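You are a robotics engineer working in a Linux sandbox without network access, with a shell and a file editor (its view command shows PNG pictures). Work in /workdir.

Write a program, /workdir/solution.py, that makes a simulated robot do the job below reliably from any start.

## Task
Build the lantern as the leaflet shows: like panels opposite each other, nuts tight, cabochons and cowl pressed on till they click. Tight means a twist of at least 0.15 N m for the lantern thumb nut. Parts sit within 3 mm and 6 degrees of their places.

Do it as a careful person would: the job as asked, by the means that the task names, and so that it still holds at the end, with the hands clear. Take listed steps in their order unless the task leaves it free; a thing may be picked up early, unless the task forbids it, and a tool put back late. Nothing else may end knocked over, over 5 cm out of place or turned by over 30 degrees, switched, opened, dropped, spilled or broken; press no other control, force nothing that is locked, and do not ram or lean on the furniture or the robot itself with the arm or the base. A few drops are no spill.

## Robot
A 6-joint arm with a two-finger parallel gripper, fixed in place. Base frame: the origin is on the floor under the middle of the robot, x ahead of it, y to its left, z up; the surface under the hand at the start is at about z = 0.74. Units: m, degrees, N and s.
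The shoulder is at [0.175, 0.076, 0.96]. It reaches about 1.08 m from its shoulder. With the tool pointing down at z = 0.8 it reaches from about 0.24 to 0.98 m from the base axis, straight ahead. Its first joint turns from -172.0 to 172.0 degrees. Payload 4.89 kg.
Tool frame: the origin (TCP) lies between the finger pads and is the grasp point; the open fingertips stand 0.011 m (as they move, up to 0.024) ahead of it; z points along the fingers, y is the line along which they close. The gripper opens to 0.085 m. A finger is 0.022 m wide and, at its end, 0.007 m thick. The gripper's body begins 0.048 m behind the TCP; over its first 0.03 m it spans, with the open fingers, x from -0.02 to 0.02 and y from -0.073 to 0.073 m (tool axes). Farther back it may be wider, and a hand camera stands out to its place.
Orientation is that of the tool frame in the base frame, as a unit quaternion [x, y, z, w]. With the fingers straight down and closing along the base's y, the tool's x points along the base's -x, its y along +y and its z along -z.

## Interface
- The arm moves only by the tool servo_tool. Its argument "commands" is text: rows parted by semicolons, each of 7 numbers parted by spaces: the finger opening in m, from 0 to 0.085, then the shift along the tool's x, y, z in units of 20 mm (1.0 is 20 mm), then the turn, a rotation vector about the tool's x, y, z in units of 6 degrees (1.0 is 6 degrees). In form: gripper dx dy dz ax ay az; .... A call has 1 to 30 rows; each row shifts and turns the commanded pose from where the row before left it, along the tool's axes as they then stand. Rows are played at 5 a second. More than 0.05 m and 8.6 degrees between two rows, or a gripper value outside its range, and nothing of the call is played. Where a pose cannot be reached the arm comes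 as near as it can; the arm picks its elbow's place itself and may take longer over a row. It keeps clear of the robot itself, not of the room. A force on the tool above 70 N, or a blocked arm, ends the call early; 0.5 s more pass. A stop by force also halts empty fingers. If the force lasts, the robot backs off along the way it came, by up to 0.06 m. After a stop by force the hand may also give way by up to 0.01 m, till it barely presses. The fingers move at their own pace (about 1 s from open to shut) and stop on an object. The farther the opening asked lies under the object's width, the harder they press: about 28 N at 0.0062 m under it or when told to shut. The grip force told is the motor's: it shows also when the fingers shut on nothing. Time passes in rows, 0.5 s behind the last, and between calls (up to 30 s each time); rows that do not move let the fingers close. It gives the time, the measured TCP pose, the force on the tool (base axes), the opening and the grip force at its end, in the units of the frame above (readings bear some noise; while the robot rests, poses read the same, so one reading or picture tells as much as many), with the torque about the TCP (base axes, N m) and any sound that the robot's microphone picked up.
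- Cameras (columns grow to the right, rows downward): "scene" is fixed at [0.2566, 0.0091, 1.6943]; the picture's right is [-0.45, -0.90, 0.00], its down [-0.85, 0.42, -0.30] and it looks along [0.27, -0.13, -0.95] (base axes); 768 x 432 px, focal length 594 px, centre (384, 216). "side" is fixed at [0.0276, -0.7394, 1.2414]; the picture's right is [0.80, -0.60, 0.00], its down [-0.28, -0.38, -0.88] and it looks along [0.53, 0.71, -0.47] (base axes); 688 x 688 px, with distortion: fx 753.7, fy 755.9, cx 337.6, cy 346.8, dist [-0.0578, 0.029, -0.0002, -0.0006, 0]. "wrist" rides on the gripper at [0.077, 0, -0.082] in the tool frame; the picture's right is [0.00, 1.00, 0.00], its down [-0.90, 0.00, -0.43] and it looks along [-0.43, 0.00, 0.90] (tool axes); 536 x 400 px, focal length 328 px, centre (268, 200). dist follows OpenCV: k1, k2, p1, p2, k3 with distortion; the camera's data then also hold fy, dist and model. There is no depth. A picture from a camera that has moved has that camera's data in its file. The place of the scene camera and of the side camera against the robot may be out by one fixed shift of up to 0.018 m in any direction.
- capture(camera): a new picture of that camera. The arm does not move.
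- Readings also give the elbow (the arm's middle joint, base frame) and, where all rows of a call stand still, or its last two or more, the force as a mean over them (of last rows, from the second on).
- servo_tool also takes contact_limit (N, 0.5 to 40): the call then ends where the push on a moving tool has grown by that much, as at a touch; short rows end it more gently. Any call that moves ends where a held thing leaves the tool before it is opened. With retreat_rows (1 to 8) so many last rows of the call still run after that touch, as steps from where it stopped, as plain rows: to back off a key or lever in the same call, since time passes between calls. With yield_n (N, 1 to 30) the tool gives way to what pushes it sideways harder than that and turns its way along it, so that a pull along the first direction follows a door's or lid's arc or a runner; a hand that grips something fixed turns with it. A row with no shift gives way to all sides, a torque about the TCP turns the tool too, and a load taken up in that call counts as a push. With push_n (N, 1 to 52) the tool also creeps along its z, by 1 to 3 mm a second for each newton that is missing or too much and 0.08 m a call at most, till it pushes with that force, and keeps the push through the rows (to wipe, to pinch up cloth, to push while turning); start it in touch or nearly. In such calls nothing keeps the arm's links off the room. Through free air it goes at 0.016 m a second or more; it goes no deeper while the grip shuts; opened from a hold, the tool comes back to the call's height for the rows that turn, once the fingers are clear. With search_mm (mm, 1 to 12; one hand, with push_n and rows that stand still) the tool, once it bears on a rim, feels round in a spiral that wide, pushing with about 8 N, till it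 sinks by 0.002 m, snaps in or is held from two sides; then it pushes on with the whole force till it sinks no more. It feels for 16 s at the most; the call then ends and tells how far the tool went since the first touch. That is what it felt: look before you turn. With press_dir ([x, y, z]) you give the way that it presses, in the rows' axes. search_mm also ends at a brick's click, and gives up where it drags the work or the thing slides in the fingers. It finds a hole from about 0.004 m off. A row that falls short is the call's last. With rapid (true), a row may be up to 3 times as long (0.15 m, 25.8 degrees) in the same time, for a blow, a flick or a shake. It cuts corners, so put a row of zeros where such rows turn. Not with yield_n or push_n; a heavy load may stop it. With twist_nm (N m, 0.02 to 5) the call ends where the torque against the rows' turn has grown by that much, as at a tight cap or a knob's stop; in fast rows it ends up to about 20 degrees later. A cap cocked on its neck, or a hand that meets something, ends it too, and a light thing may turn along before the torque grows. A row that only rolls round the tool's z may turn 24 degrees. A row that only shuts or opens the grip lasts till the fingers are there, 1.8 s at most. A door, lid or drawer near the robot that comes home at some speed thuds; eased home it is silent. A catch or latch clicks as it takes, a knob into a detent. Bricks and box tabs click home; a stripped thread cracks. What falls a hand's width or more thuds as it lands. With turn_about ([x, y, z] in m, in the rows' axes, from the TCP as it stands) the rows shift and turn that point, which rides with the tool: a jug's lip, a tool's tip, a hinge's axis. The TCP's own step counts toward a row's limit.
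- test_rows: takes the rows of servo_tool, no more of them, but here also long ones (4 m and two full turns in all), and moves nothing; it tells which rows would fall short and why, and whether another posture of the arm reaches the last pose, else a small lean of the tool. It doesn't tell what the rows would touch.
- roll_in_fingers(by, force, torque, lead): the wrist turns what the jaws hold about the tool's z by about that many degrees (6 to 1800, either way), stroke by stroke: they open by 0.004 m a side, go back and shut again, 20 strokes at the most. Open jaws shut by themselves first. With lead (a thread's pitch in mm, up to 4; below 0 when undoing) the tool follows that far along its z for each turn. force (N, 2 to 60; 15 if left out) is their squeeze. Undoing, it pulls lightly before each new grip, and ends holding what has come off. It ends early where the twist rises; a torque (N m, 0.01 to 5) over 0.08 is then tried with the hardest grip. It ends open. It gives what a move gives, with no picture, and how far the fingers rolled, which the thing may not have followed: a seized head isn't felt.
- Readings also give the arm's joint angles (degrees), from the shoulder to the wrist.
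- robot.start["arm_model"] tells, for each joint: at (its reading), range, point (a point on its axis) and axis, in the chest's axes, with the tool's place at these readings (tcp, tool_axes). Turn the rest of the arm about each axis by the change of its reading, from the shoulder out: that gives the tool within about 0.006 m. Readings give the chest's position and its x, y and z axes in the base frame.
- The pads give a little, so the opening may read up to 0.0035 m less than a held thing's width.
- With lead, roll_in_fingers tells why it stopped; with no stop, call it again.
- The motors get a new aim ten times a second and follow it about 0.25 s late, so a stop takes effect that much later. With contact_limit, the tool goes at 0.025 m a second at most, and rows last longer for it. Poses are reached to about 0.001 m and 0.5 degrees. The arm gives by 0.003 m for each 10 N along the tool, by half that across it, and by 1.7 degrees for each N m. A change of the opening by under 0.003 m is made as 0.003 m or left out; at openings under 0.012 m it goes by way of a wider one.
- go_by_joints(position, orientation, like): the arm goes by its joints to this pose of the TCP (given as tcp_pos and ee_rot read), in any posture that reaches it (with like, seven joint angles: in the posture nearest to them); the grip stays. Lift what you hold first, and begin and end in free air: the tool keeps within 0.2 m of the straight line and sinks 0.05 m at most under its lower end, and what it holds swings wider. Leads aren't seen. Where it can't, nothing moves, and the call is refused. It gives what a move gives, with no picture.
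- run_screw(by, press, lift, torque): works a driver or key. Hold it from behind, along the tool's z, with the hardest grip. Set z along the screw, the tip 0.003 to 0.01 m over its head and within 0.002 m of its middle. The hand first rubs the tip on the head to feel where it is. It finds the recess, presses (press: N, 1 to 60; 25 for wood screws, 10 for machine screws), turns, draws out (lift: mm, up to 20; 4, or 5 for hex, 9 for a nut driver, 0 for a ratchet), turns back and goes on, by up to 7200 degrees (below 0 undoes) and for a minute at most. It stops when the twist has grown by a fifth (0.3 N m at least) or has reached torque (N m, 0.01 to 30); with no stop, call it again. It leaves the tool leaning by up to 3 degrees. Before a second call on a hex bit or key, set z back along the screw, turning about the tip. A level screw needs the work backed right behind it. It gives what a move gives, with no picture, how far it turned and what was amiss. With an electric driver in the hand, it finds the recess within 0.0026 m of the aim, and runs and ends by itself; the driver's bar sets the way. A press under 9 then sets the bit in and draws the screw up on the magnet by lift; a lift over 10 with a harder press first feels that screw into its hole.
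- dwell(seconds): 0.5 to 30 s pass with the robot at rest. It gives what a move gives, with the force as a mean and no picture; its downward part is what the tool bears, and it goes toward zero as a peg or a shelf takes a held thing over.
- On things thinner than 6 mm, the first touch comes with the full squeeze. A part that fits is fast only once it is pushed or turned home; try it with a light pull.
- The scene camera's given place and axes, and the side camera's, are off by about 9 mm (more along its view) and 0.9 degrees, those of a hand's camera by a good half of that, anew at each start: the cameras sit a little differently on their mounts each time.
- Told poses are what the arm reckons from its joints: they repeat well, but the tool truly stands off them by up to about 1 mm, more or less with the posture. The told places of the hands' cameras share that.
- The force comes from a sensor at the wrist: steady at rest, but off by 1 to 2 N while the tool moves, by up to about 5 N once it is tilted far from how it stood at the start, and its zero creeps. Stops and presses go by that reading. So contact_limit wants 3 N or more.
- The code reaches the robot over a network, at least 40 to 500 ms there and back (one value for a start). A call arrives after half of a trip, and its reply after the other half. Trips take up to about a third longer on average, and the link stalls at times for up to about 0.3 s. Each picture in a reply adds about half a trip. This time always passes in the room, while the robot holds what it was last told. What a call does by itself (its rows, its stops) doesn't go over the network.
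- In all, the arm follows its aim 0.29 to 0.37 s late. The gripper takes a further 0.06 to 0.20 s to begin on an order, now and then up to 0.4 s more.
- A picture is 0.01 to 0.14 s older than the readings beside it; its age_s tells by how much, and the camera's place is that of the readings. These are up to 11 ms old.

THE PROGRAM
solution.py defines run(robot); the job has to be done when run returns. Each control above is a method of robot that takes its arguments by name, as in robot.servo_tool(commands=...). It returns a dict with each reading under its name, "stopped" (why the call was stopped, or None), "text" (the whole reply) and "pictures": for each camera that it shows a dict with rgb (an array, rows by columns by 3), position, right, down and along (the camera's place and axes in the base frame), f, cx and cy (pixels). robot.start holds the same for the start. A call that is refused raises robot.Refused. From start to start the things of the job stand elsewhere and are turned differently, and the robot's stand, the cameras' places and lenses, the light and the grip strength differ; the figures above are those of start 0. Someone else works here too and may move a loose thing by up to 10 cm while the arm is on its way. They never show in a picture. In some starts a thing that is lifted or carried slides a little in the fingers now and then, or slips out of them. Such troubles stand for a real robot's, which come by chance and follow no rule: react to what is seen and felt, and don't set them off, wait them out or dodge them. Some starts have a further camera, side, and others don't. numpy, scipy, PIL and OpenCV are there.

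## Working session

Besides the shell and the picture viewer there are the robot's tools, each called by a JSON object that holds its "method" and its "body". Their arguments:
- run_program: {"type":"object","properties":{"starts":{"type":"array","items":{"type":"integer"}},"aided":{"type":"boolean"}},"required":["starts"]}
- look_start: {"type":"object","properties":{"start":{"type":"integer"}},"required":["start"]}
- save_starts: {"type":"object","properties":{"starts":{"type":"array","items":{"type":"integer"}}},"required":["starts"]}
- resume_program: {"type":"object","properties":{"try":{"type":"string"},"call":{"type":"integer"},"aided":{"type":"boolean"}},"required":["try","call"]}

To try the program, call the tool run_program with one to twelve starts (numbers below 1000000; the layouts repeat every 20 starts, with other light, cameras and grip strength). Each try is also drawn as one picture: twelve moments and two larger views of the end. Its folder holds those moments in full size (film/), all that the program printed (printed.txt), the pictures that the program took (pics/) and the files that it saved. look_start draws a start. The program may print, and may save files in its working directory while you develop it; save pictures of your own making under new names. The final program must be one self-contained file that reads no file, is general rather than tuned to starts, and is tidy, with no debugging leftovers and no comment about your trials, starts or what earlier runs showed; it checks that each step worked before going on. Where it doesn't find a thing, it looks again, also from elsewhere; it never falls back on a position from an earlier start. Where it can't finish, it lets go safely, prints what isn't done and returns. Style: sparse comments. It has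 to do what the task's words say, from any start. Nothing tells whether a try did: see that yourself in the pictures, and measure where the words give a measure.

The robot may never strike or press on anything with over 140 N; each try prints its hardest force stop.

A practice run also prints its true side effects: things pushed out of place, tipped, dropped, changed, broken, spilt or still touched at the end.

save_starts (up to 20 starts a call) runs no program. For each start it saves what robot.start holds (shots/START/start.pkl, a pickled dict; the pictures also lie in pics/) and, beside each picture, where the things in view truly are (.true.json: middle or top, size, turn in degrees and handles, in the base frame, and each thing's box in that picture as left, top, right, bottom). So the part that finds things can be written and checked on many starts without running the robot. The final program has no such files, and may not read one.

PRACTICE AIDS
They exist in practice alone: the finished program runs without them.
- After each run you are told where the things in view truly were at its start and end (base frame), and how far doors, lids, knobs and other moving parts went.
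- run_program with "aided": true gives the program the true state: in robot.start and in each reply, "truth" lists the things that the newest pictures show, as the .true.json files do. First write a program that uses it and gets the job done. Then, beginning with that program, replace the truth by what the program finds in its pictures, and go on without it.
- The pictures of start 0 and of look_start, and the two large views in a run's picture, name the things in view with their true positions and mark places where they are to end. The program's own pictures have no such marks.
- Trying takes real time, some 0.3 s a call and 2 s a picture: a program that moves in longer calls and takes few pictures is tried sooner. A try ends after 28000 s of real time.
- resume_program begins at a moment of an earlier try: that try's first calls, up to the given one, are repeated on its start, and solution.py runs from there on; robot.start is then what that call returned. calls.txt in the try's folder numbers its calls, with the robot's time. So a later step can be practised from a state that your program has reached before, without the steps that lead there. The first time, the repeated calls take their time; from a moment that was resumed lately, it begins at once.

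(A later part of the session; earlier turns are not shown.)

```bash
cd /workdir/w; cat src/c_find.py
```

```text
# ---------------------------------------------------------------- finding things

CELL = 2.0
FIELD = np.stack(np.meshgrid(np.arange(160, 1000, CELL), np.arange(-860, 560, CELL), indexing='ij'), -1)
SHOULDER = np.array([60.0, 0.0, 960.0])
IN_REACH = norm(FIELD - SHOULDER[:2]) < 1000
BODY = 345  # how near to the base axis the hand can work

# Per kind: the height and the radius at which its colour shows best, and the tilts at which it can come to rest.
LOOKS = {'base': (0, 55, ()), 'roof': (2, 50, ()), 'cowl': (15, 22, (125,)), 'cup': (10, 19, (30, 90, 180)),
         'light': (14, 16, (90,)), 'nut': (11, 10, (42, 90, 180)), 'cabochon': (11, 6, (90, 135, 180)),
         'post': (70, 8, (90,)), 'panel': (35, 24, (90,))}
TALL = ('post', 'panel')
TABLE = Shape('green', [block((0, 1500), (-900, 900), (-50, 0))])
SURE, LIKELY = 0.47, 0.36


def cell_of(xy):
    index = ((xy - FIELD[0, 0]) / CELL).round().astype(int).clip(0, np.array(FIELD.shape[:2]) - 1)
    return index[..., 0], index[..., 1]


def footprint(things, above):
    """A map of the cells under the things that rise above a height."""
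    mask = np.zeros(FIELD.shape[:2], np.uint8)
    for corners in (thing.world(solid.corners) for thing in things for solid in thing.shape.solids):
        if corners[:, 2].max() > above:
            cells = ((corners[:, :2] - FIELD[0, 0]) / CELL).round().astype(np.int32)
            cv2.fillConvexPoly(mask, cv2.convexHull(cells[:, ::-1].copy()), 1)
    return mask > 0


def depth_in(mask):
    return CELL * cv2.distanceTransform(np.pad(mask.astype(np.uint8), 1), cv2.DIST_L2, 5)[1:-1, 1:-1]


def coverage(views, colour, z, covered=()):
    """A map of the level z: the share of the views that show the colour at each cell."""
    points = np.dstack([FIELD, np.full(FIELD.shape[:2], z)])
    hits, seen = np.zeros((2, *FIELD.shape[:2]), np.float32)
    for view in views:
        free = np.ones(view.size[::-1], np.uint8)
        for thing in (view.hand, *covered):
            for solid in thing.shape.solids:
                uv = view.project(thing.world(solid.corners)).clip(-5000, 5000)
                cv2.fillConvexPoly(free, cv2.convexHull(uv.round().astype(np.int32)), 0)
        free, uv = cv2.erode(free, np.ones((5, 5), np.uint8)), view.project(points)
        hits += sample(view.colours[colour] * free, uv, cv2.INTER_NEAREST)
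        seen += sample(free, uv, cv2.INTER_NEAREST)
    return hits / (seen + 0.2)


def disc(radius):
    a = np.arange(-int(radius / CELL), int(radius / CELL) + 1) * CELL
    return (np.hypot(*np.meshgrid(a, a)) <= radius).astype(np.uint8)


def spots(cover, radius, most):
    """The places where the map holds a patch of about that radius, best first."""
    inner, outer = (cv2.filter2D(cover, -1, disc(r) / disc(r).sum()) for r in (radius, 1.6 * radius + 4))
    response = inner - outer
    places = []
    while len(places) < most and response.max() > 0.07:
        places.append(FIELD[np.unravel_index(response.argmax(), response.shape)])
        response[norm(FIELD - places[-1]) < 1.3 * radius + 3] = 0
    return places


def without_large(cover, size):
    """The map without the patches that are longer than size."""
    _, labels, boxes, _ = cv2.connectedComponentsWithStats((cover > 0.5).astype(np.uint8))
    large = np.r_[False, CELL * boxes[1:, 2:4].max(1) > size][labels]
    return cover * (1 - cv2.dilate(large.astype(np.uint8), disc(10)))


def outlines(mask, opening):
    mask = cv2.morphologyEx(mask.astype(np.uint8), cv2.MORPH_OPEN, disc(opening))
    contours = cv2.findContours(mask, cv2.RETR_EXTERNAL, cv2.CHAIN_APPROX_SIMPLE)[0]
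    return [FIELD[c[:, 0, 1], c[:, 0, 0]].astype(np.float32) for c in sorted(contours, key=cv2.contourArea, reverse=True)]


def slab(sides, thickness):
    return Shape('wood', [block((sides[0], -sides[2]), (sides[1], -sides[3]), (-thickness, 0))])


def fit_tray(box, table, thickness, views, covered):
    """Draws each side of a rough box in to its edge."""
    middle, size, angle = box
    sides = np.tile(size, 2) / 2
    tray = Thing('tray', [*middle, table + thickness], turn('z', angle), slab(sides, thickness))
    for steps in (np.arange(-8, 4.1, 1), np.arange(-1.5, 1.6, 0.5)):
        for side in np.eye(4):
            guesses = [Thing('tray', tray.pos, tray.rot, slab(sides + step * side, thickness)) for step in steps]
            sides = sides + steps[np.argmax([score(guess, views, covered) for guess in guesses])] * side
        tray.shape = slab(sides, thickness)
        tray = refine(tray, views, covered, [1, 1, 0, 0, 0, 1])
    return tray


def find_trays(views, table, covered):
    trays = []
    for outline in outlines(coverage(views, 'wood', table + TRAY, covered) > 0.55, 4):
        box = _, size, _ = cv2.minAreaRect(outline)
        if 150 < min(size) and max(size) < 340 and cv2.contourArea(outline) > 0.45 * size[0] * size[1]:
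            fits = [fit_tray(box, table, thickness, views, covered) for thickness in (TRAY, RACK)]
            trays.append(max(fits, key=lambda tray: score(tray, views, covered)))
    return trays


def find_leaflet(views, table):
    """The leaflet, as a wedge that leans back from the near edge of its white."""
    for outline in outlines(coverage(views, 'white', table) > 0.5, 4)[:1]:
        hull = cv2.approxPolyDP(cv2.convexHull(outline), 4, True)[:, 0].astype(float)
        feet = [(a, b) for a, b in zip(hull, np.roll(hull, 1, 0)) if abs(b[1] - a[1]) > 200]
        if feet:
            a, b = sorted(min(feet, key=lambda f: f[0][0] + f[1][0]), key=lambda p: p[1])
            half = max(215, norm(b - a) / 2)
            wedge = Solid([(x, y, z) for y in (-half, half) for x, z in ((0, 0), (190, 0), (148, 260))])
            yaw = np.degrees(np.arctan2(a[0] - b[0], b[1] - a[1]))
            return [Thing('leaflet', [*(a + b) / 2, table], turn('z', yaw), Shape('white', [wedge]))]
    return []


def resting(kind, xy, rot, level):
    thing = Thing(kind, [0, 0, 0], rot)
    return thing.at([*(xy - thing.middle[:2]), level - thing.bottom])


def foot_towards(part, point):
    """A toppled post or panel looks alike at both ends; its foot is taken to be the end nearer to point."""
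    other = part.spun('x', 180)
    return other if part.kind in TALL and part.tilt > 50 and norm(other.pos - point) < norm(part.pos - point) else part


def metal_of(panel, views, others):
    counts = {'brass': 0, 'copper': 0}
    for view in views:
        inside = panel.world(panel.shape.inside)
        uv = view.project(inside[view.shows(inside, others)])
        for metal in counts:
            counts[metal] += int(sample(view.colours[metal], uv, cv2.INTER_NEAREST).sum())
    return max(counts, key=counts.get)


def clutter(points, views, others):
    """The share of the points that every view of them shows against something other than bare table or tray."""
    seen, bare = np.zeros((2, len(points)), bool)
    for view in views:
        shown = view.shows(points, others)
        seen |= shown
        bare |= shown & (sample(view.colours['wood'] | view.colours['green'], view.project(points), cv2.INTER_NEAREST) > 0)
    return (seen & ~bare).mean()


class Bench:
    """What is known of the table and of the things on it."""

    def __init__(self):
        self.table = 740.0
        self.base = None
        self.fitted = []
        self.loose = []
        self.trays = []
        self.scenery = []
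        self.elbow_room = None
        self.front = None

    def top(self):
        """The table top. Till its front edge has been looked for, it is taken to reach back past the robot."""
        x, yaw = self.front or (-400, 0)
        return Thing('table', [x, 0, self.table], turn('z', yaw), TABLE)

    def lantern(self):
        return [self.base] + [part.carried_by(self.base.pos, self.base.rot) for part in self.fitted] if self.base else []

    def whole(self):
        """The lantern as it stands now, as one thing."""
        solids = [s.moved(part) for part in self.fitted for s in part.shape.solids]
        marks = [moved_edges(m, part) for part in self.fitted for m in part.shape.marks]
        return Thing('base', self.base.pos, self.base.rot,
                     Shape('brass', self.base.shape.solids + solids, self.base.shape.marks + marks))

    def others(self, than=None):
        return [t for t in self.lantern() + self.loose + self.trays if t is not than]

    def level(self, xy):
        """The height of what a thing at xy would stand on."""
        tops = [(t, t.pos[2] + 2 * (t.kind == 'roof')) for t in self.others()
                if t.kind in ('tray', 'base', 'roof') and t.tilt < 5]
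        return max([z for t, z in tops if t.distance(np.array([[*xy, z - 1]]))[0] < 0] + [self.table])

    def standing(self, kind, xy):
        """The upright poses of a thing at xy: in its socket on a tray, or free."""
        poses = []
        if kind in ('cup', 'post', 'panel') and self.trays:
            rack = min(self.trays, key=lambda t: norm(t.pos[:2] - xy))
            poses += [resting(kind, xy, turn('z', a) @ rack.rot, self.table + SOCKET_FLOOR) for a in (0, 90)]
        if kind not in ('cup', 'panel'):
            yaws = {'roof': range(0, 90, 4), 'post': range(0, 90, 10)}.get(kind, [0])
            poses += [resting(kind, xy, turn('z', a), self.level(xy)) for a in yaws]
        return poses

    def lying(self, kind, xy):
        """The poses of a thing at xy that leans or has tipped over."""
        if kind in TALL:
            return [resting(kind, xy, turn('z', a) @ turn('x', tilt), self.table + z)
                    for a in range(0, 360, 8) for tilt in range(2, 91, 8) for z in (0, RACK)]
        return [resting(kind, xy, turn('z', a) @ turn('x', tilt), self.level(xy))
                for tilt in LOOKS[kind][2] for a in range(0, 360, 360 if tilt == 180 else 15)]

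    def settle(self, thing, views, others, reaches=(2.5, 1.5, 1.2)):
        """Refines a pose in the ways in which such a thing is free to lie."""
        slack = np.array([2, 2, 0.5, 0, 0, 3.0 * (thing.kind in ('base', 'roof', 'post', 'panel'))])
        if not thing.upright and thing.tilt < 172:
            slack[2:] = 3, 6, 6, 10
        elif thing.kind == 'panel':
            slack[3:5] = 0.2 + 3 * abs(thing.rot[:2, 0])
        return refine(thing, views, others, slack, reaches)

    def way_up(self, thing, views, others):
        """Settles the near ties: a fallen panel is almost square, and a nut's boss shows only faintly."""
        if thing.kind == 'panel' and not thing.upright:
            poses = [self.settle(thing.spun('y', a), views, others, (4, 2.5, 1.5, 1.2)) for a in (0, 90)]
            best = max(poses, key=lambda pose: score(pose, views, others))
            return best.spun('x', 180 * (best.tilt > 90))
        if thing.kind != 'nut' or 8 < thing.tilt < 172:
            return thing
        poses = [resting('nut', thing.middle[:2], turn('y', tilt), thing.bottom) for tilt in (0, 180)]
        upright, flipped = (self.settle(best_of([p], views, others, grid(3, 0.6))[0], views, others) for p in poses)
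        log('  way up', round(score(upright, views, others) - score(flipped, views, others), 2))
        return upright if score(upright, views, others) - score(flipped, views, others) > 0.12 else flipped

    def identify(self, kind, xy, views, others, reach, tipped=True):
        """The pose of a thing of that kind near xy that best explains the views, and its score."""
        views = [v for v in views if v.shows(np.array([[*xy, self.table + 20]]))[0]]
        best, best_score = None, 0
        # Many things look like a post or a panel from one side.
        for poses in (self.standing, self.lying)[:1 + tipped] if len(views) > (kind in TALL) else []:
            wide = tipped and kind in TALL
            for guess in best_of(poses(kind, xy), views, others, grid(reach, max(1, reach / 7)), 10 if wide else 5):
                thing = self.settle(guess, views, others, (8, 6, 4, 2.5, 1.5, 1.2)[0 if wide else 2:])
                good = score(thing, views, others) + 0.03 * (thing.tilt < 5)
                if good > max(best_score, 0.3) and (kind != 'panel' or has_own_edges(thing, views, others)):
                    best, best_score = thing, good
            if best_score > 0.62:
                break
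        return best and self.way_up(best, views, others), best_score

    def find_base(self, views):
        best, best_score = None, 0.25
        for xy in spots(coverage(views, 'brass', self.table + PLATE), LOOKS['base'][1], 3):
            guesses = [Thing('base', [*xy, self.table + PLATE], turn('z', a)) for a in range(0, 90, 4)]
            guess = best_of(guesses, views, [], grid(12, 2))[0]
            base = refine(guess, views, [], [4, 4, 8, 0, 0, 3], (6, 4, 2.5, 1.5))
            if score(base, views, []) > best_score:
                best, best_score = base, score(base, views, [])
        return best

    def slots(self, views, most):
        """Where panels seem to stand on the trays. They are too thin to be found by their colour."""
        places, merits = [], []
        steps = np.stack(np.meshgrid(np.arange(-108, 109, 4), np.arange(-130, 131, 1.5), [0]), -1).reshape(-1, 3)
        for tray in self.trays:
            for guess in self.standing('panel', tray.pos[:2]):
                shifts = steps @ guess.rot.T
                merits.extend(merit(*scan(guess, views, [tray], shifts)[:2]))
                places.extend(guess.pos[:2] + shifts[:, :2])
        places, merits, best = np.array(places), np.array(merits), []
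        while len(best) < most and merits.any():
            best.append(places[merits.argmax()])
            merits[norm(places - best[-1]) < 35] = 0
        return best

    def covers(self, kind, views, heights):
        """A map of where the kind's colour shows at any of the heights over the table, apart from known things."""
        colour = SHAPES[kind].colour
        known = [t for t in self.others() + self.scenery
                 if t.kind not in ('tray', 'base', 'roof') or colour in (t.shape.colour, 'metal') and t.kind != 'tray']
        return np.max([coverage(views, colour, self.table + z, known) for z in heights], axis=0) * IN_REACH

    def patches(self, kind, views, most):
        """Where things of the kind seem to be on the table, the trays or the roof."""
        height, radius, _ = LOOKS[kind]
        cover = self.covers(kind, views, (height, height + TRAY))
        places = spots(without_large(cover, 2 * SHAPES[kind].reach + 55), radius, most)
        for roof in (t for t in self.lantern() if t.kind == 'roof'):
            on_top = [t for t in self.lantern() if t.top > roof.pos[2] + 8 and t.kind not in ('base', 'roof')]
            cover = coverage(views, SHAPES[kind].colour, roof.pos[2] + height, on_top)
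            places += spots(cover * (norm(FIELD - roof.pos[:2]) < 75), radius, 3)
        return places

    def toppled(self, kind, views):
        """The middles of the patches that a tall part would make, however it lies or leans."""
        boxes = [cv2.minAreaRect(o) for o in outlines(self.covers(kind, views, range(2, 70, 8)) > 0.75, 2)]
        return [np.array(middle) for middle, size, _ in boxes if 25 < max(size) < 150][:4]

    def sightings(self, kind, views, wanted):
        """Rounds of poses and scores; toppled posts and panels are looked for only if too few stand."""
        places = self.slots(views, 2 * wanted + 3) if kind == 'panel' else self.patches(kind, views, 2 * wanted + 3)
        yield [self.identify(kind, xy, views, self.others(), max(7, LOOKS[kind][1] / 4), kind not in TALL)
               for xy in places]
        if kind in TALL:
            yield [self.identify(kind, xy, views, self.others(), 18) for xy in self.toppled(kind, views)]

    def is_new(self, thing):
        spacing = 60 if thing.kind == 'panel' and thing.upright else max(12, LOOKS[thing.kind][1])
        return all(norm(thing.middle - t.middle) > (spacing if t.kind == thing.kind else 12) for t in self.others())

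    def take_stock(self, kind, views, wanted):
        """Adds up to wanted things of that kind to the loose ones. Tipped ones get a closer look before they are taken."""
        for found in self.sightings(kind, views, wanted) if wanted > 0 else []:
            for thing, good in sorted(found, key=lambda f: -f[1]):
                log('  found', kind, thing.pos, round(thing.tilt), round(good, 2), self.is_new(thing)) if good > 0.3 else 0
                if good > LIKELY and (good > SURE or kind not in TALL and 8 < thing.tilt < 172) and self.is_new(thing):
                    thing.metal = metal_of(thing, views, self.others()) if kind == 'panel' else None
                    self.loose.append(thing)
                    wanted -= 1
                    if not wanted:
                        return

    def map_table(self, views):
        trays = find_trays(views, self.table, self.lantern() + self.scenery)
        if len(trays) >= len(self.trays):
            self.trays = trays
        self.elbow_room = depth_in(coverage(views, 'green', self.table) > 0.45)

    def map_front(self, views):
        bare = coverage(views, 'green', self.table) > 0.45
        self.elbow_room = depth_in(bare | (self.elbow_room > 0))
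        bare = cv2.morphologyEx(bare.astype(np.uint8), cv2.MORPH_OPEN, disc(12))
        seen = bare.any(0)
        if seen.sum() > 100:
            slope, x = siegelslopes(FIELD[bare.argmax(0)[seen], 0, 0], FIELD[0, seen, 1])
            self.front = x, -np.degrees(np.arctan(slope))


# ---------------------------------------------------------------- sliding a fallen panel

STRIDE, NOTCH = 4, 7.5
LENGTH, OVERHANG = 83, 21
PRESS_POINTS = np.array([(x, 0, LENGTH / 2 + z) for x in range(-26, 27, 13) for z in range(-28, 29, 14)])


def flat_panel(x, y, yaw, level):
    return resting('panel', np.array([x, y]), turn('z', yaw + 90) @ turn('x', 90), level)


def overhangs(support):
    """The poses (x, y, yaw) of a flat panel with an end out over a side of the support."""
    for angle in (0, 90, 180, 270):
        rot, corners = support.rot @ turn('z', angle), support.shape.corners @ turn('z', angle)
        for y in np.arange(corners[:, 1].min() + 32, corners[:, 1].max() - 32, 16):
            xy = (support.pos + rot @ [corners[:, 0].max() + OVERHANG - LENGTH / 2, y, 0])[:2]
            if norm(FIELD[cell_of(xy)] - xy) < CELL:
                yield *xy, heading(rot)


def slide_path(start, goals, blocked, footing):
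    """The cheapest way over a lattice of poses from start to one of the goals, which are priced, and each step's cost."""
    i, j = cell_of(start[:2])
    lattice = np.s_[i % STRIDE::STRIDE, j % STRIDE::STRIDE]
    around = np.stack(np.meshgrid(*[np.arange(-64, 65, CELL)] * 2, indexing='ij'), -1)
    shapes = [(abs(around @ turn('z', yaw)[:2, :2]) < [45, 43]).all(-1) for yaw in start[2] + np.arange(0, 180, NOTCH)]
    costs = np.array([cv2.filter2D(blocked.astype(np.float32), -1, shape.astype(np.float32))[lattice].clip(0)
                      for shape in shapes]) + 8 * (15 - footing[lattice]).clip(0)
    unit = np.array([STRIDE * CELL, STRIDE * CELL, NOTCH])
    costs, origin = np.moveaxis(costs, 0, -1), np.array([i // STRIDE, j // STRIDE, 0])

    def node(pose):
        return tuple((origin + ((pose - start) / unit).round().astype(int)) % costs.shape)

    ends = {node(goal): goal for goal in goals}
    to_go = np.full(costs.shape, 1e9)
    for end, goal in ends.items():
        to_go[end] = costs[end] + goals[goal]
    moves = np.array(list(product((-1, 0, 1), repeat=3)))
    for _ in range(130):
        to_go = np.minimum(to_go, costs + grey_erosion(to_go, structure=-norm(moves).reshape(3, 3, 3), mode='wrap'))
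    path = [start]
    while node(path[-1]) not in ends and len(path) < 130:
        path.append(path[-1] + unit * min(moves, key=lambda m: to_go[node(path[-1] + unit * m)] + norm(m) + 1e9 * (not m.any())))
    if node(path[-1]) in ends:
        path.append(path[-1] + wrap(ends[node(path[-1])] - path[-1], 180))
    return np.array(path), np.array([costs[node(pose)] for pose in path])
```

```bash
cd /workdir/w; cat src/a_shapes.py src/b_vision.py
```

```text
"""Builds the lantern kit, guided by the wrist camera and the wrist force.

Lengths are in mm, angles in degrees and forces in N, except at the robot's interface.
"""
from collections import namedtuple
from copy import copy
from functools import cache, cached_property
from itertools import islice, product, takewhile

import cv2
import numpy as np
from scipy.ndimage import grey_erosion
from scipy.optimize import least_squares
from scipy.spatial import ConvexHull
from scipy.spatial.transform import Rotation
from scipy.stats import siegelslopes

UP = np.array([0.0, 0.0, 1.0])
CORNERS = np.array([(1, 1), (-1, 1), (-1, -1), (1, -1)], float)
SIDES = np.array([(1, 0), (0, 1), (-1, 0), (0, -1)], float)


def turn(axis, angle):
    return Rotation.from_euler(axis, angle, degrees=True).as_matrix()


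def twist(vector):
    return Rotation.from_rotvec(vector, degrees=True).as_matrix()


def turn_between(rot, new_rot):
    return Rotation.from_matrix(rot.T @ new_rot).as_rotvec(degrees=True)


def heading(rot):
    return np.degrees(np.arctan2(rot[1, 0], rot[0, 0]))


def wrap(angle, period=360):
    return (angle + period / 2) % period - period / 2


def norm(v):
    return np.linalg.norm(v, axis=-1)


# ---------------------------------------------------------------- shapes

def edge(a, b, left, right):
    """Rows of point, tangent and the normals of the two faces that meet there."""
    n = max(1, round(norm(b - a) / 2))
    points = a + (b - a) * (np.arange(n)[:, None] + 0.5) / n
    return np.hstack([points, np.tile([*(b - a) / norm(b - a), *left, *right], (n, 1))])


def ring(radius, z, at=(0, 0), n=32):
    a = (np.arange(n) + 0.5) * 2 * np.pi / n
    return np.column_stack([at[0] + radius * np.cos(a), at[1] + radius * np.sin(a), np.full(n, z)])


def mark(loop, facing=UP):
    """The outline of a hole or a pocket in a face."""
    return np.vstack([edge(a, b, facing, facing) for a, b in zip(loop, np.roll(loop, 1, 0))])


def moved_edges(edges, pose):
    return np.hstack([pose.world(edges[:, :3]), (edges[:, 3:].reshape(-1, 3) @ pose.rot.T).reshape(-1, 9)])


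class Solid:
    """A convex solid."""

    def __init__(self, corners):
        self.corners = np.array(corners, float)
        hull = ConvexHull(self.corners)
        normals = hull.equations[:, :3]
        self.planes = np.unique(hull.equations.round(5), axis=0)
        self.edges = np.vstack([
            edge(*self.corners[np.delete(hull.simplices[i], k)], normals[i], normals[j])
            for i, row in enumerate(hull.neighbors) for k, j in enumerate(row)
            if j > i and normals[i] @ normals[j] < 0.9999])
        self.middle = self.corners.mean(0)
        self.reach = norm(self.corners - self.middle).max()

    def moved(self, pose):
        return Solid(pose.world(self.corners))

    def distance(self, points):
        return (points @ self.planes[:, :3].T + self.planes[:, 3]).max(1)

    def hides(self, points, eye, grow):
        ray = eye - points
        hidden = norm(np.cross(ray, self.middle - points)) < (self.reach + grow) * norm(ray)
        height = points[hidden] @ self.planes[:, :3].T + self.planes[:, 3] - grow
        slope = ray[hidden] @ self.planes[:, :3].T + 1e-9
        t = -height / slope
        hidden[hidden] = np.where(slope < 0, t, 0).max(1).clip(0) < np.where(slope > 0, t, 1).min(1)
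        return hidden


def block(x, y, z):
    return Solid([(a, b, c) for a in x for b in y for c in z])


def box(half_x, half_y, z0, z1):
    return block((-half_x, half_x), (-half_y, half_y), (z0, z1))


def lathe(*profile, at=(0, 0), n=32):
    return Solid(np.vstack([ring(r, z, at, n) for r, z in profile]))


class Shape:
    def __init__(self, colour, solids, marks=()):
        self.colour = colour
        self.solids, self.marks = solids, list(marks)
        self.edges = np.vstack([s.edges for s in solids] + self.marks)
        self.corners = np.vstack([s.corners for s in solids])
        self.skin = self.edges[np.unique(self.edges[:, :3] // 2.5, axis=0, return_index=True)[1], :3]
        self.middle = (self.corners.min(0) + self.corners.max(0)) / 2
        self.reach = norm(self.corners - self.middle).max()
        main = solids[0]
        picks = main.edges[np.linspace(0, len(main.edges) - 1, 60).astype(int), :3]
        self.inside = main.middle + (picks - main.middle) * np.resize([0.8, 0.55, 0.7], 60)[:, None]


def dome(radius, height, z, start):
    angles = np.radians(np.arange(start, 86, 21))
    return lathe(*zip(radius * np.cos(angles), z + height * np.sin(angles)), n=24)


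ROD_PITCH, RING_PITCH = 45, 44
PLATE, TRAY, RACK, SOCKET_FLOOR = 14, 14, 18, 4
SHAPES = {
    'base': Shape('brass', [box(62.1, 62.1, -PLATE, -0.6), lathe((13, -0.6), (13, 21.9))]
                  + [lathe((2.9, -0.6), (2.9, 98.9), at=c * ROD_PITCH, n=12) for c in CORNERS],
                  [mark(ring(5, 21.9, n=16))] + [mark(ring(13.3, -0.6, c * ROD_PITCH, 4)) for c in CORNERS]),
    'cup': Shape('copper', [lathe((21.9, 10), (21.9, 19.6)), lathe((4.8, 0), (4.8, 10), n=12)], [mark(ring(20, 19.6))]),
    'light': Shape('white', [lathe((18.8, 0), (18.8, 15.6))]),
    'post': Shape('black', [box(8, 8, 0, 88)]),
    'panel': Shape('metal', [box(39.5, 0.6, 0, 83)]),
    'roof': Shape('copper', [box(58, 58, 0, 2), lathe((20.6, 2), (20.6, 22.7))],
                  [mark(ring(17, 22.7))] + [mark(ring(3.6, 2, c * ROD_PITCH, 12)) for c in CORNERS]),
    'nut': Shape('brass', [lathe((12, 4), (12, 14)), lathe((6.8, 0), (6.8, 4), n=20)],
                 [mark(ring(3.2, 14, n=12)), mark(ring(3.2, 0, n=12), -UP)]),
    'cabochon': Shape('blue', [dome(7.1, 3.7, 11.3, 0), lathe((8, 0), (8, 11.2), n=24)]),
    'cowl': Shape('brass', [lathe((23.8, 5.8), (23.8, 13.4), (3, 25.5)), lathe((16.8, 0), (16.8, 5.8)),
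                            dome(6.8, 6.8, 31, -84)]),
}


class Thing:
    """A shape at a pose."""

    def __init__(self, kind, pos, rot=None, shape=None):
        self.kind = kind
        self.shape = shape or SHAPES[kind]
        self.pos = np.array(pos, float)
        self.rot = np.eye(3) if rot is None else rot
        self.metal = None
        self.doubtful = False

    def at(self, pos, rot=None):
        return Thing(self.kind, pos, self.rot if rot is None else rot, self.shape)

    def spun(self, axis, angle):
        """The thing turned about one of its own axes through its middle."""
        rot = self.rot @ turn(axis, angle)
        return self.at(self.middle - rot @ self.shape.middle, rot)

    def carried_by(self, pos, rot):
        return self.at(pos + rot @ self.pos, rot @ self.rot)

    def seen_from(self, pos, rot):
        return self.at((self.pos - pos) @ rot, rot.T @ self.rot)

    def world(self, points):
        return points @ self.rot.T + self.pos

    def local(self, points):
        return (points - self.pos) @ self.rot

    @property
    def middle(self):
        return self.world(self.shape.middle)

    @property
    def tilt(self):
        return np.degrees(np.arccos(np.clip(self.rot[2, 2], -1, 1)))

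    @property
    def upright(self):
        return self.tilt < 8 and (self.kind != 'panel' or abs(self.rot[2, 0]) < 0.05)

    @property
    def bottom(self):
        return self.world(self.shape.corners)[:, 2].min()

    @property
    def top(self):
        return self.world(self.shape.corners)[:, 2].max()

    def hides(self, points, eye, grow):
        points, eye = self.local(points), self.local(eye)
        return np.any([s.hides(points, eye, grow) for s in self.shape.solids], axis=0)

    def distance(self, points):
        return np.min([s.distance(self.local(points)) for s in self.shape.solids], axis=0)

    def outline(self, eye):
        """Points and tangents of the edges that show from eye."""
        e = self.shape.edges
        sight = self.local(eye) - e[:, :3]
        left, right = (sight * e[:, 6:9]).sum(1) > 0, (sight * e[:, 9:]).sum(1) > 0
        bend = (e[:, 6:9] * e[:, 9:]).sum(1)
        e = e[(left != right) | (left & ((bend < 0.6) | (bend > 0.99995)))]
        points, tangents = self.world(e[:, :3]), e[:, 3:6] @ self.rot.T
        shown = ~self.hides(points, eye, -0.2)
        return points[shown], tangents[shown]


# ---------------------------------------------------------------- the hand

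CAMERA_AT = np.array([77.0, 0.0, -82.0])
CAMERA_ALONG = np.array([-0.43, 0.0, 0.903])
DOWN = np.diag([-1.0, 1.0, -1.0])


def tip_reach(opening):
    """How far the fingertips stand ahead of the TCP; they swing on a parallelogram."""
    return np.sqrt(57.5 ** 2 - (opening / 2 - 5.5) ** 2) - 33


def tool(yaw, tilt=0):
    """The tool's axes; a tilt over 0 raises the camera's side."""
    return turn('z', yaw) @ DOWN @ turn('y', tilt)


def finger_corners(inner, outer):
    tip, y = tip_reach(inner), outer / 2
    parts = [(11, [(inner / 2, tip), (y + 7.5, tip), (y + 7.5, tip - 46), (inner / 2, tip - 46)]),
             (9, [(y + 6, tip - 13), (y + 9, tip - 15), (y + 14, tip - 38), (y + 6, tip - 46)]),
             (19, [(y + 4, tip - 48), (y + 20, tip - 40), (y + 27, tip - 46), (73, -48), (73, -80), (y + 4, -80)])]
    return [np.array([(x, side * y, z) for x in (-half, half) for y, z in outline])
            for half, outline in parts for side in (1, -1)]


@cache
def fingers(opening):
    return Shape('black', [Solid(c) for c in finger_corners(opening, opening)])


@cache
def swept_hand(inner, outer):
    """The room that the hand takes up as it comes in along its z and closes from outer to inner."""
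    solids = [Solid(np.vstack([c, c - 60 * UP])) for c in finger_corners(inner, outer)]
    return Shape('black', solids + [box(20, 73, -110, -48), lathe((62, -330), (62, -120), (40, -72), n=12),
                                    block((30, 100), (-32, 32), (-130, -62))])


def clearance(hand, things):
    gaps = [50]
    for thing in things:
        if norm(thing.middle - hand.middle) < thing.shape.reach + hand.shape.reach:
            gaps.append(hand.distance(thing.world(thing.shape.skin)).min())
            gaps.append(thing.distance(hand.world(hand.shape.corners)).min())
    return min(gaps)


# ---------------------------------------------------------------- pictures

TABLE_GREEN = np.array([60, 76, 64])


def white_balance(views):
    """The gains that give the table its usual green."""
    pixels = np.vstack([cv2.blur(view.rgb, (8, 8))[::8, ::8].reshape(-1, 3) for view in views])
    r, g, b = pixels.T
    table = pixels[(g > 0.96 * r) & (g > 0.9 * b) & (g > 25) & (g < 130)]
    gains = TABLE_GREEN / np.median(table, axis=0) if len(table) else np.ones(3)
    return (gains / gains[1]) ** 0.9


def colour_classes(rgb, gains):
    rgb = cv2.GaussianBlur(rgb, (0, 0), 0.7)
    r, g, b = np.moveaxis(rgb * gains + 6, 2, 0)
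    red, blue, light = np.log(r / g), np.log(b / g), np.maximum(np.maximum(r, g), b)
    dark, glare = light < 42, rgb[..., 0] > 230
    copper = ~dark & ((red > 0.26 - 0.12 * blue) | (glare & (red > 0.1) & (red > -0.7 * blue)))
    brass = ~dark & ~copper & (((red > 0.05) & ((blue < -1.25) | (0.9 * g - b > 38))) | (glare & (blue < -0.12)))
    green = (red < -0.08) & (blue < 0.05) & (light > 20)
    classes = dict(copper=copper, brass=brass, metal=brass | copper, green=green, black=dark & ~green,
                   white=(light > 70) & (red > -0.08) & (red < 0.19) & (abs(blue) < 0.24),
                   blue=(blue > 0.2) & (red < -0.1) & (b > 28),
                   wood=~dark & ~copper & ~brass & (red > 0.08) & (blue < -0.24))
    return {name: mask.astype(np.uint8) for name, mask in classes.items()}


def sample(image, uv, how=cv2.INTER_LINEAR):
    uv = np.asarray(uv, np.float32)
    if not uv.size:
        return np.zeros(uv.shape[:-1] + image.shape[2:], image.dtype)
    flat = uv.reshape(-1, uv.shape[-2], 2)
    return cv2.remap(image, flat, None, how).reshape(uv.shape[:-1] + image.shape[2:])


class View:
    """A wrist picture. mount corrects the camera's told place (mm) and axes (degrees), gains its colour cast."""

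    def __init__(self, picture, mount, gains, hand):
        self.mount, self.gains, self.hand = mount, gains, hand
        self.told_eye = 1000 * np.array(picture['position'])
        self.told_axes = Rotation.from_matrix(np.array([picture[k] for k in ('right', 'down', 'along')]).T).as_matrix()
        self.focal = picture['f']
        self.centre = np.array([picture['cx'], picture['cy']]) - 0.5
        self.rgb = np.asarray(picture['rgb'], np.float32)
        self.size = np.array(self.rgb.shape[1::-1])
        self.tone = 16 * np.sqrt(cv2.GaussianBlur(self.rgb, (0, 0), 0.6) + 12)
        gx, gy = (cv2.Sobel(self.tone, -1, *order, scale=1 / 8) for order in ((1, 0), (0, 1)))
        xx, yy, xy = (cv2.GaussianBlur(p.sum(2), (0, 0), 0.6) for p in (gx * gx, gy * gy, gx * gy))
        self.grain = np.dstack([xx - yy, 2 * xy]) / (xx + yy + 30)[..., None]

    @cached_property
    def colours(self):
        return colour_classes(self.rgb, self.gains)

    def camera(self, mount=None):
        mount = self.mount if mount is None else mount
        return self.told_eye + self.told_axes @ mount[:3], self.told_axes @ twist(mount[3:])

    def project(self, points, mount=None):
        eye, axes = self.camera(mount)
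        q = (points - eye) @ axes
        return self.centre + self.focal * q[..., :2] / q[..., 2:].clip(1)

    def shows(self, points, others=()):
        uv, eye = self.project(points), self.camera()[0]
        shown = ((uv > 3) & (uv < self.size - 4)).all(1)
        for other in (self.hand, *others):
            ray = eye - points[shown]
            if (norm(np.cross(ray, other.middle - points[shown])) < other.shape.reach * norm(ray)).any():
                shown[shown] = ~other.hides(points[shown], eye, 0.4)
        return shown

    def edges_of(self, thing, others=()):
        """The thing's visible edge points, with their pixels and their normals in the picture."""
        points, tangents = thing.outline(self.camera()[0])
        uv = self.project(points)
        keep = np.unique((uv // 2.5) @ [1, 4096], return_index=True)[1]
        keep = keep[self.shows(points[keep], others)]
        points, uv = points[keep], uv[keep]
        along = self.project(points + 0.1 * tangents[keep]) - uv
        return points, uv, along[:, ::-1] * [1, -1] / (norm(along)[:, None] + 1e-9)

    def without(self, things):
        """The view with the edges of these things left out."""
        free, view = np.ones(self.size[::-1], np.uint8), copy(self)
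        for thing in things:
            u, v = self.edges_of(thing)[1].round().astype(int).T
            free[v, u] = 0
        view.grain = self.grain * cv2.erode(free, np.ones((5, 5), np.uint8))[..., None]
        return view

    def agreement(self, uv, normals):
        """How well the picture's edges at uv run across the normals, from -1 to 1."""
        nx, ny = normals.T
        return (sample(self.grain, uv) * np.column_stack([nx * nx - ny * ny, 2 * nx * ny])).sum(-1)

    def nearest_edges(self, uv, normals, reach):
        steps = np.arange(-reach - 1, reach + 1.01, 0.25)
        line = uv[:, None] + steps[:, None] * normals[:, None]
        along = normals[:, None, ::-1] * [1, -1]
        profile = sum(sample(self.tone, line + k * along, cv2.INTER_CUBIC) for k in (-1, 0, 1)) / 3
        rise, steps = norm(profile[:, 6:] - profile[:, :-6]), steps[4:-4]
        peak = (rise[:, 1:-1] >= rise[:, :-2]) & (rise[:, 1:-1] > rise[:, 2:])
        merit = peak * rise[:, 1:-1] * np.exp(-0.5 * (steps / reach) ** 2)
        best = merit.argmax(1)
        return uv + steps[best, None] * normals, merit.max(1) > 5


# ---------------------------------------------------------------- fitting

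def refine(thing, views, others, slack, reaches=(2.5, 1.5, 1.2), mount=None):
    """Lays the thing's edges on the pictures' edges.

    slack is how far the pose may be out: shifts along and turns about the base frame's axes, 0 for fixed.
    If the cameras' mount is given, it is fitted too, in place.
    """
    slack = np.concatenate([slack, np.zeros(6) if mount is None else [8, 8, 8, 1, 1, 1]])
    free, x = slack > 0, np.zeros(12)
    first_mount = views[0].mount.copy()

    def posed(x):
        rot = twist(x[3:6])
        return thing.at(thing.middle + x[:3] + rot @ (thing.pos - thing.middle), rot @ thing.rot)

    def misses(values):
        y = np.zeros(12)
        y[free] = values
        now = posed(y)
        return np.concatenate([((view.project(now.world(points), first_mount + y[6:]) - found) * normals).sum(1)
                               for view, points, found, normals in matches])

    for reach in reaches:
        now, matches = posed(x), []
        for view in views:
            points, uv, normals = view.edges_of(now, others)
            if len(points):
                found, good = view.nearest_edges(uv, normals, reach)
                matches.append((view, now.local(points[good]), found[good], normals[good]))
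        if sum(len(m[1]) for m in matches) < 12:
            break
        values = x[free]
        slopes = np.column_stack([misses(values + 0.01 * e) for e in np.eye(len(values))])
        miss = misses(values)
        slopes, step = (slopes - miss[:, None]) / 0.01, np.zeros(len(values))
        for _ in range(6):
            weighted = slopes.T / (1 + ((miss + slopes @ step) / (0.3 * reach)) ** 2)
            step = -np.linalg.solve(weighted @ slopes + np.diag(2 / slack[free] ** 2),
                                    weighted @ miss + 2 * values / slack[free] ** 2)
        x[free] = values + step
        if mount is not None:
            mount[:] = first_mount + x[6:]
    return posed(x)


def scan(thing, views, others, shifts):
    """Scores the thing at each of the shifts: its edges' agreement, its share of the right colour, the points used."""
    edges, colour, count, inside_count = np.zeros(len(shifts)), np.zeros(len(shifts)), 0, 0
    for view in views:
        points, _, normals = view.edges_of(thing, others)
        stride = 1 + len(points) * len(shifts) // 150000
        if len(points):
            edges += stride * view.agreement(view.project(points[::stride] + shifts[:, None]), normals[::stride]).sum(1)
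            count += len(points)
        inside = thing.world(thing.shape.inside)
        inside = inside[view.shows(inside, others)]
        if len(inside):
            colour += sample(view.colours[thing.shape.colour], view.project(inside + shifts[:, None]),
                             cv2.INTER_NEAREST).sum(1)
            inside_count += len(inside)
    return edges / (count + 10), colour / (inside_count + 1), count


def merit(edges, colour):
    return edges * np.minimum(1, 0.2 + 1.1 * colour)


def score(thing, views, others):
    edges, colour, _ = scan(thing, views, others, np.zeros((1, 3)))
    return merit(edges, colour)[0]


def has_own_edges(thing, views, others):
    """Whether two of the views show edges of the thing that the other things don't account for."""
    return sum(score(thing, [view.without(others)], others) > 0.25 for view in views) > 1


def grid(reach, step):
    a = np.arange(-round(reach / step), round(reach / step) + 1) * step
    shifts = np.stack(np.meshgrid(a, a, [0.0]), -1).reshape(-1, 3)
    return shifts[norm(shifts) <= reach + 1e-6]


def best_of(guesses, views, others, shifts, keep=1):
    """The best few of the guesses, each at its best shift."""
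    ranked = []
    for guess in guesses:
        merits = merit(*scan(guess, views, others, shifts)[:2])
        ranked.append((merits.max(), guess.at(guess.pos + shifts[merits.argmax()])))
    return [thing for _, thing in sorted(ranked, key=lambda r: -r[0])[:keep]]


def calibrate(base, views):
    """Fits the camera's mount to views of the base from several sides. Returns the base's pose."""
    mount, marks, sightings = views[0].mount, base.shape.corners[::5], []
    for view in views:
        if view.shows(base.world(marks)).mean() > 0.7:
            guess = best_of([base.at(base.pos, turn('z', a) @ base.rot) for a in (-1.5, 0, 1.5)], [view], [], grid(36, 1.5))[0]
            seen = refine(guess, [view], [], [3, 3, 10, 1, 1, 1], (8, 6, 4, 2.5, 1.5))
            if score(seen, [view], []) > 0.3:
                sightings.append((view, view.project(seen.world(marks))))

    def misses(x):
        points = base.at(base.pos + x[:3], turn('z', x[3]) @ base.rot).world(marks)
        return np.concatenate([(v.project(points, x[4:]) - uv).ravel() for v, uv in sightings] + [x[4:7] / 2, x[7:] * 4])

    x = least_squares(misses, np.r_[0, 0, 0, 0, mount], loss='soft_l1').x
    mount[:] = x[4:]
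    base = base.at(base.pos + x[:3], turn('z', x[3]) @ base.rot)
    return refine(base, views, [], [2, 2, 2, 0, 0, 1], (2.5, 1.5, 1.2, 1.2, 1.2), mount)
```

```bash
cd /workdir/w; cp -r src src_036; cat sub.py; cat t36.py | head -60; cat x_drop.py; ls ../runs | tail -30
```

```text
def sub(f,a,b):
    s=open('src/'+f).read(); assert s.count(a)==1,(f,a,s.count(a)); open('src/'+f,'w').write(s.replace(a,b))
def between(f,a,b,new):
    s=open('src/'+f).read(); i=s.index(a); j=s.index(b,i); open('src/'+f,'w').write(s[:i]+new+s[j:])
exec(open('/workdir/w/dev4.py').read().split("if __name__")[0])
class FakeArm:
    aim=np.array([500,0,1000.]); aim_rot=DOWN; opening=0; reading=dict(t=0)
    def can_lower(self,*a): return True
    def __getattr__(self,n): return lambda *a,**k: print('   arm',n,*[x.round(1) for x in a if isinstance(x,np.ndarray) and x.ndim==1]) if n in('creep',) else None
def builder(b,steps):
    B=Builder.__new__(Builder); B.arm=FakeArm(); B.bench=b; B.steps=steps; B.held=None; B.snags=[]; B.setbacks=0; B.last_seen=np.zeros(3); B.astray=False
    B.travel=lambda *a:None; B.view_of=None
    return B
if __name__=='__main__':
  mount,b=surveyed('033_start7'); B=builder(b,leaflet_steps())
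  for t in b.loose: print(t.kind,t.pos.round(),len(B.grasps(t)),end='; ')
  print()
  for run,ns,front in [('033_start0',(578,580,582),None),('033_start0',(293,295,297),(244,0)),('033_start4',(307,309,311),(244,0)),('033_start6',(434,436,438),None),('033_start5',(205,207,209),(330,0)),('033_start5',(268,270,272),(330,0))]:
    mount,b,steps=state_at(run,ns[0]); vs=views_of(run,mount,ns); b.front=b.front or front; b.elbow_room=depth_in((b.elbow_room>0)|((FIELD[...,0]>b.front[0])&(FIELD[...,0]<420)&~footprint(b.others(),0))); B=builder(b,steps)
    n=len(b.loose); b.take_stock('panel',vs,1); p=b.loose[-1]; t0=time.time()
    print(run,p.middle.round(),p.upright,len(B.grasps(p)))
    try: B.retrieve(p)
    except Exception as e: print('EXC',repr(e))
    print('   time',round(time.time()-t0),flush=True)


def run(robot):
    B = Builder(robot); arm = B.arm
    rng = np.random.default_rng(int(abs(1e4 * np.sum(robot.start['tcp_pos']))) + int(robot.start['pictures']['wrist']['rgb'].sum()) % 1000)
    state = dict(left=None, drops=0)
    play, lift = arm.play, B.lift

    def my_lift():
        if B.held.kind == 'panel' and state['drops'] < 11 - len(B.bench.fitted) - 1 + 2 * (len(B.bench.fitted) - 6) - 3 and not state.get(len(B.bench.fitted)):
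            state[len(B.bench.fitted)] = True
            state['left'] = int(rng.integers(4, 19))
        lift()

    def my_play(rows, **options):
        if state['left'] is None:
            return play(rows, **options)
        if state['left'] >= len(rows):
            state['left'] -= len(rows)
            return play(rows, **options)
        n, state['left'] = state['left'], None
        rows = list(rows[:n + 3]) + [np.zeros(6)] * 2
        text = arm.commands(rows).split(';')
        text = [t if i < n else '0.014 ' + t.split(' ', 1)[1] for i, t in enumerate(text)]
        arm.reading = robot.servo_tool(commands=';'.join(text))
        arm.take_up(); arm.set_opening(0)
        state['drops'] += 1
        log('DROP', arm.pos, arm.reading['t'], arm.width)
        return 'dropped on purpose'

    def armed_lift():
        if B.held.kind == 'panel' and not state.get(len(B.bench.fitted)) and state['drops'] < 3:
            state[len(B.bench.fitted)] = True
            state['left'] = int(rng.integers(4, 19))
        lift()

    arm.play, B.lift = my_play, armed_lift
    first = int(rng.integers(6, 9))
    for k in range(6, first):
        state[k] = True
    B.steps = B.steps[:10]
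    for stage in (B.build, B.withdraw):
        try:
            stage()
        except Setback as setback:
            print('Stopped:', setback)
    print('left', len(B.steps), 'drops', state['drops'])
020_start28
021_start28
022_start46
023_start46
024_start46
025_start46
026_start28
027_start46
028_start46
029_start0
029_start2
030_start28
031_start28
032_start28
033_start0
033_start1
033_start2
033_start3
033_start4
033_start5
033_start6
033_start7
034_start0
034_start1
034_start4
034_start5
034_start6
034_start7
035_start5
036_start5
```

```bash
cd /workdir/w; cat dev4.py; cat lg.sh; cat mkx.py; cat t35.py; cat src/z_dev.py
```

```text
exec(open('/workdir/w/dev2.py').read())
import io,contextlib
os.makedirs('/workdir/w/cache',exist_ok=True)
def surveyed(run):
    mount,base=runmount(run); b=Bench(); b.base=base; b.table=base.pos[2]-14
    fn=f'/workdir/w/cache/{run}.pkl'
    if not os.path.exists(fn):
        vs=[pview(run,n,mount,w) for n,w in looks(run)[:12]]
        b.scenery=find_leaflet(vs,b.table); b.map_table(vs); steps=leaflet_steps()
        with contextlib.redirect_stdout(io.StringIO()):
            for kind in ('roof', 'post', 'panel', 'cowl', 'cup', 'light', 'nut', 'cabochon'):
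                b.take_stock(kind,vs,sum(s.kind==kind for s in steps))
        P=lambda ts:[(t.kind,t.pos,t.rot,t.shape.colour,t.shape.corners,t.metal) for t in ts]
        pickle.dump(dict(loose=P(b.loose),trays=P(b.trays),scenery=P(b.scenery),room=b.elbow_room),open(fn,'wb'))
    s=pickle.load(open(fn,'rb'))
    b.loose=[]
    for k,p,r,c,co,m in s['loose']: t=Thing(k,p,r); t.metal=m; b.loose.append(t)
    b.trays=[Thing(k,p,r,Shape(c,[Solid(co)])) for k,p,r,c,co,m in s['trays']]
    b.scenery=[Thing(k,p,r,Shape(c,[Solid(co)])) for k,p,r,c,co,m in s['scenery']]
    b.elbow_room=s['room']
    return mount,b
def state_at(run,num):
    """bench (without fallen things) at picture num, and the remaining steps"""
    mount,b=surveyed(run); steps=leaflet_steps(); last=None; k=-1; metal=None
    for l in runlog(run):
        if l.startswith('=='):
            if k>=0:
                i=next((i for i,s in enumerate(steps) if s.kind==steps[0].kind and s.metal==metal),0); b.fitted.append(steps.pop(i))
            k+=1
        if l.startswith('  confirm'):
            kind=l.split()[1]; p=nums(l)[:3]
            c=[t for t in b.loose if t.kind==kind and norm(t.pos-p)<20]
            last=c[0] if c else None
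        if l.startswith('  held') and last in b.loose: b.loose.remove(last); metal=last.metal
        if l.startswith('  lantern') and nums(l)[-1]>.36: n=nums(l); b.base=Thing('base',n[:3],turn('z',n[3]))
        if l.startswith('  front'): n=nums(l.replace('float64','')); b.front=tuple(n[:2])
        if l.startswith('look') and int(l.split('#')[1])>=num: break
    return mount,b,steps
def views_of(run,mount,numbers):
    w=dict(looks(run)); return [pview(run,n,mount,w[str(n)]) for n in numbers]
if __name__=='__main__' and len(sys.argv)>1 and sys.argv[1]=='cache':
    for r in sys.argv[2:]: surveyed(r); print(r,'done',flush=True)
#!/bin/bash
# lg.sh RUN FROM-PATTERN N [skip]
python /workdir/w/ann.py $1 | sed -n "/$2/,\$p" | awk '/^look/{if(!n++)printf "%s ", $3; next} {n=0; print substr($0,1,135)}' | grep -v '^   *[0-9]' | grep -vE '^(#[0-9]+ )? *(lantern|over \[|at grasp|front|held|turning|in place|hold |way up|heard)' | tail -n +${4:-1} | head -$3
# mkx.py RUN NFIT file: dev harness with mount, base and gains set; the body comes from file
import sys,re,pickle
exec(open('/workdir/w/dev2.py').read())
run,nfit=sys.argv[1],int(sys.argv[2]); body=open(sys.argv[3]).read()
mount,base=runmount(run); b=Bench(); b.base=base; b.table=base.pos[2]-14
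vs=[pview(run,n,mount,w) for n,w in looks(run)[:12]]
b.scenery=find_leaflet(vs,b.table); b.map_table(vs)
import io,contextlib
with contextlib.redirect_stdout(io.StringIO()): b.take_stock('panel',vs,4)
T=lambda t:f"Thing({t.kind!r}, {t.pos.tolist()}, np.array({t.rot.tolist()}), Shape({t.shape.colour!r}, [Solid({t.shape.corners.tolist()})]))"
import zlib,base64
room=base64.b64encode(zlib.compress(b.elbow_room.clip(0,255).astype('u1').tobytes())).decode()
open('x_res.py','w').write(f'''

def run(robot):
    import zlib, base64
    B = Builder(robot); arm = B.arm; b = B.bench
    arm.mount[:] = {mount.tolist()}; arm.gains[:] = {rungains(run).tolist()}
    b.base = Thing('base', {base.pos.tolist()}, turn('z', {heading(base.rot)})); b.table = b.base.pos[2] - PLATE
    b.fitted, B.steps = B.steps[:{nfit}], B.steps[{nfit}:]
    b.scenery = [{', '.join(map(T,b.scenery))}]
    b.trays = [{', '.join(map(T,b.trays))}]
    b.elbow_room = np.frombuffer(zlib.decompress(base64.b64decode({room!r})), 'u1').reshape(FIELD.shape[:2]).astype(float)
    homes = [{', '.join(f"Thing('panel', {t.pos.tolist()}, turn('z', {heading(t.rot)}))" for t in b.loose)}]
'''+''.join('    '+l+'\n' for l in body.splitlines()))
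exec(open('/workdir/w/t33.py').read().split("if __name__=='__main__':\n  for")[0])
for run,ns in CASES[int(sys.argv[1])::2]:
    mount,b,steps=state_at(run,ns[0]); vs=views_of(run,mount,ns); t0=time.time()
    print(run,ns); b.take_stock('panel',vs,2); print('   time',round(time.time()-t0),flush=True)


def log(*a):
    np.set_printoptions(suppress=True, linewidth=200)
    with open('log.txt', 'a') as f:
        print(*[np.round(x, 2) if isinstance(x, (np.ndarray, np.floating, float)) else x for x in a], file=f)
```

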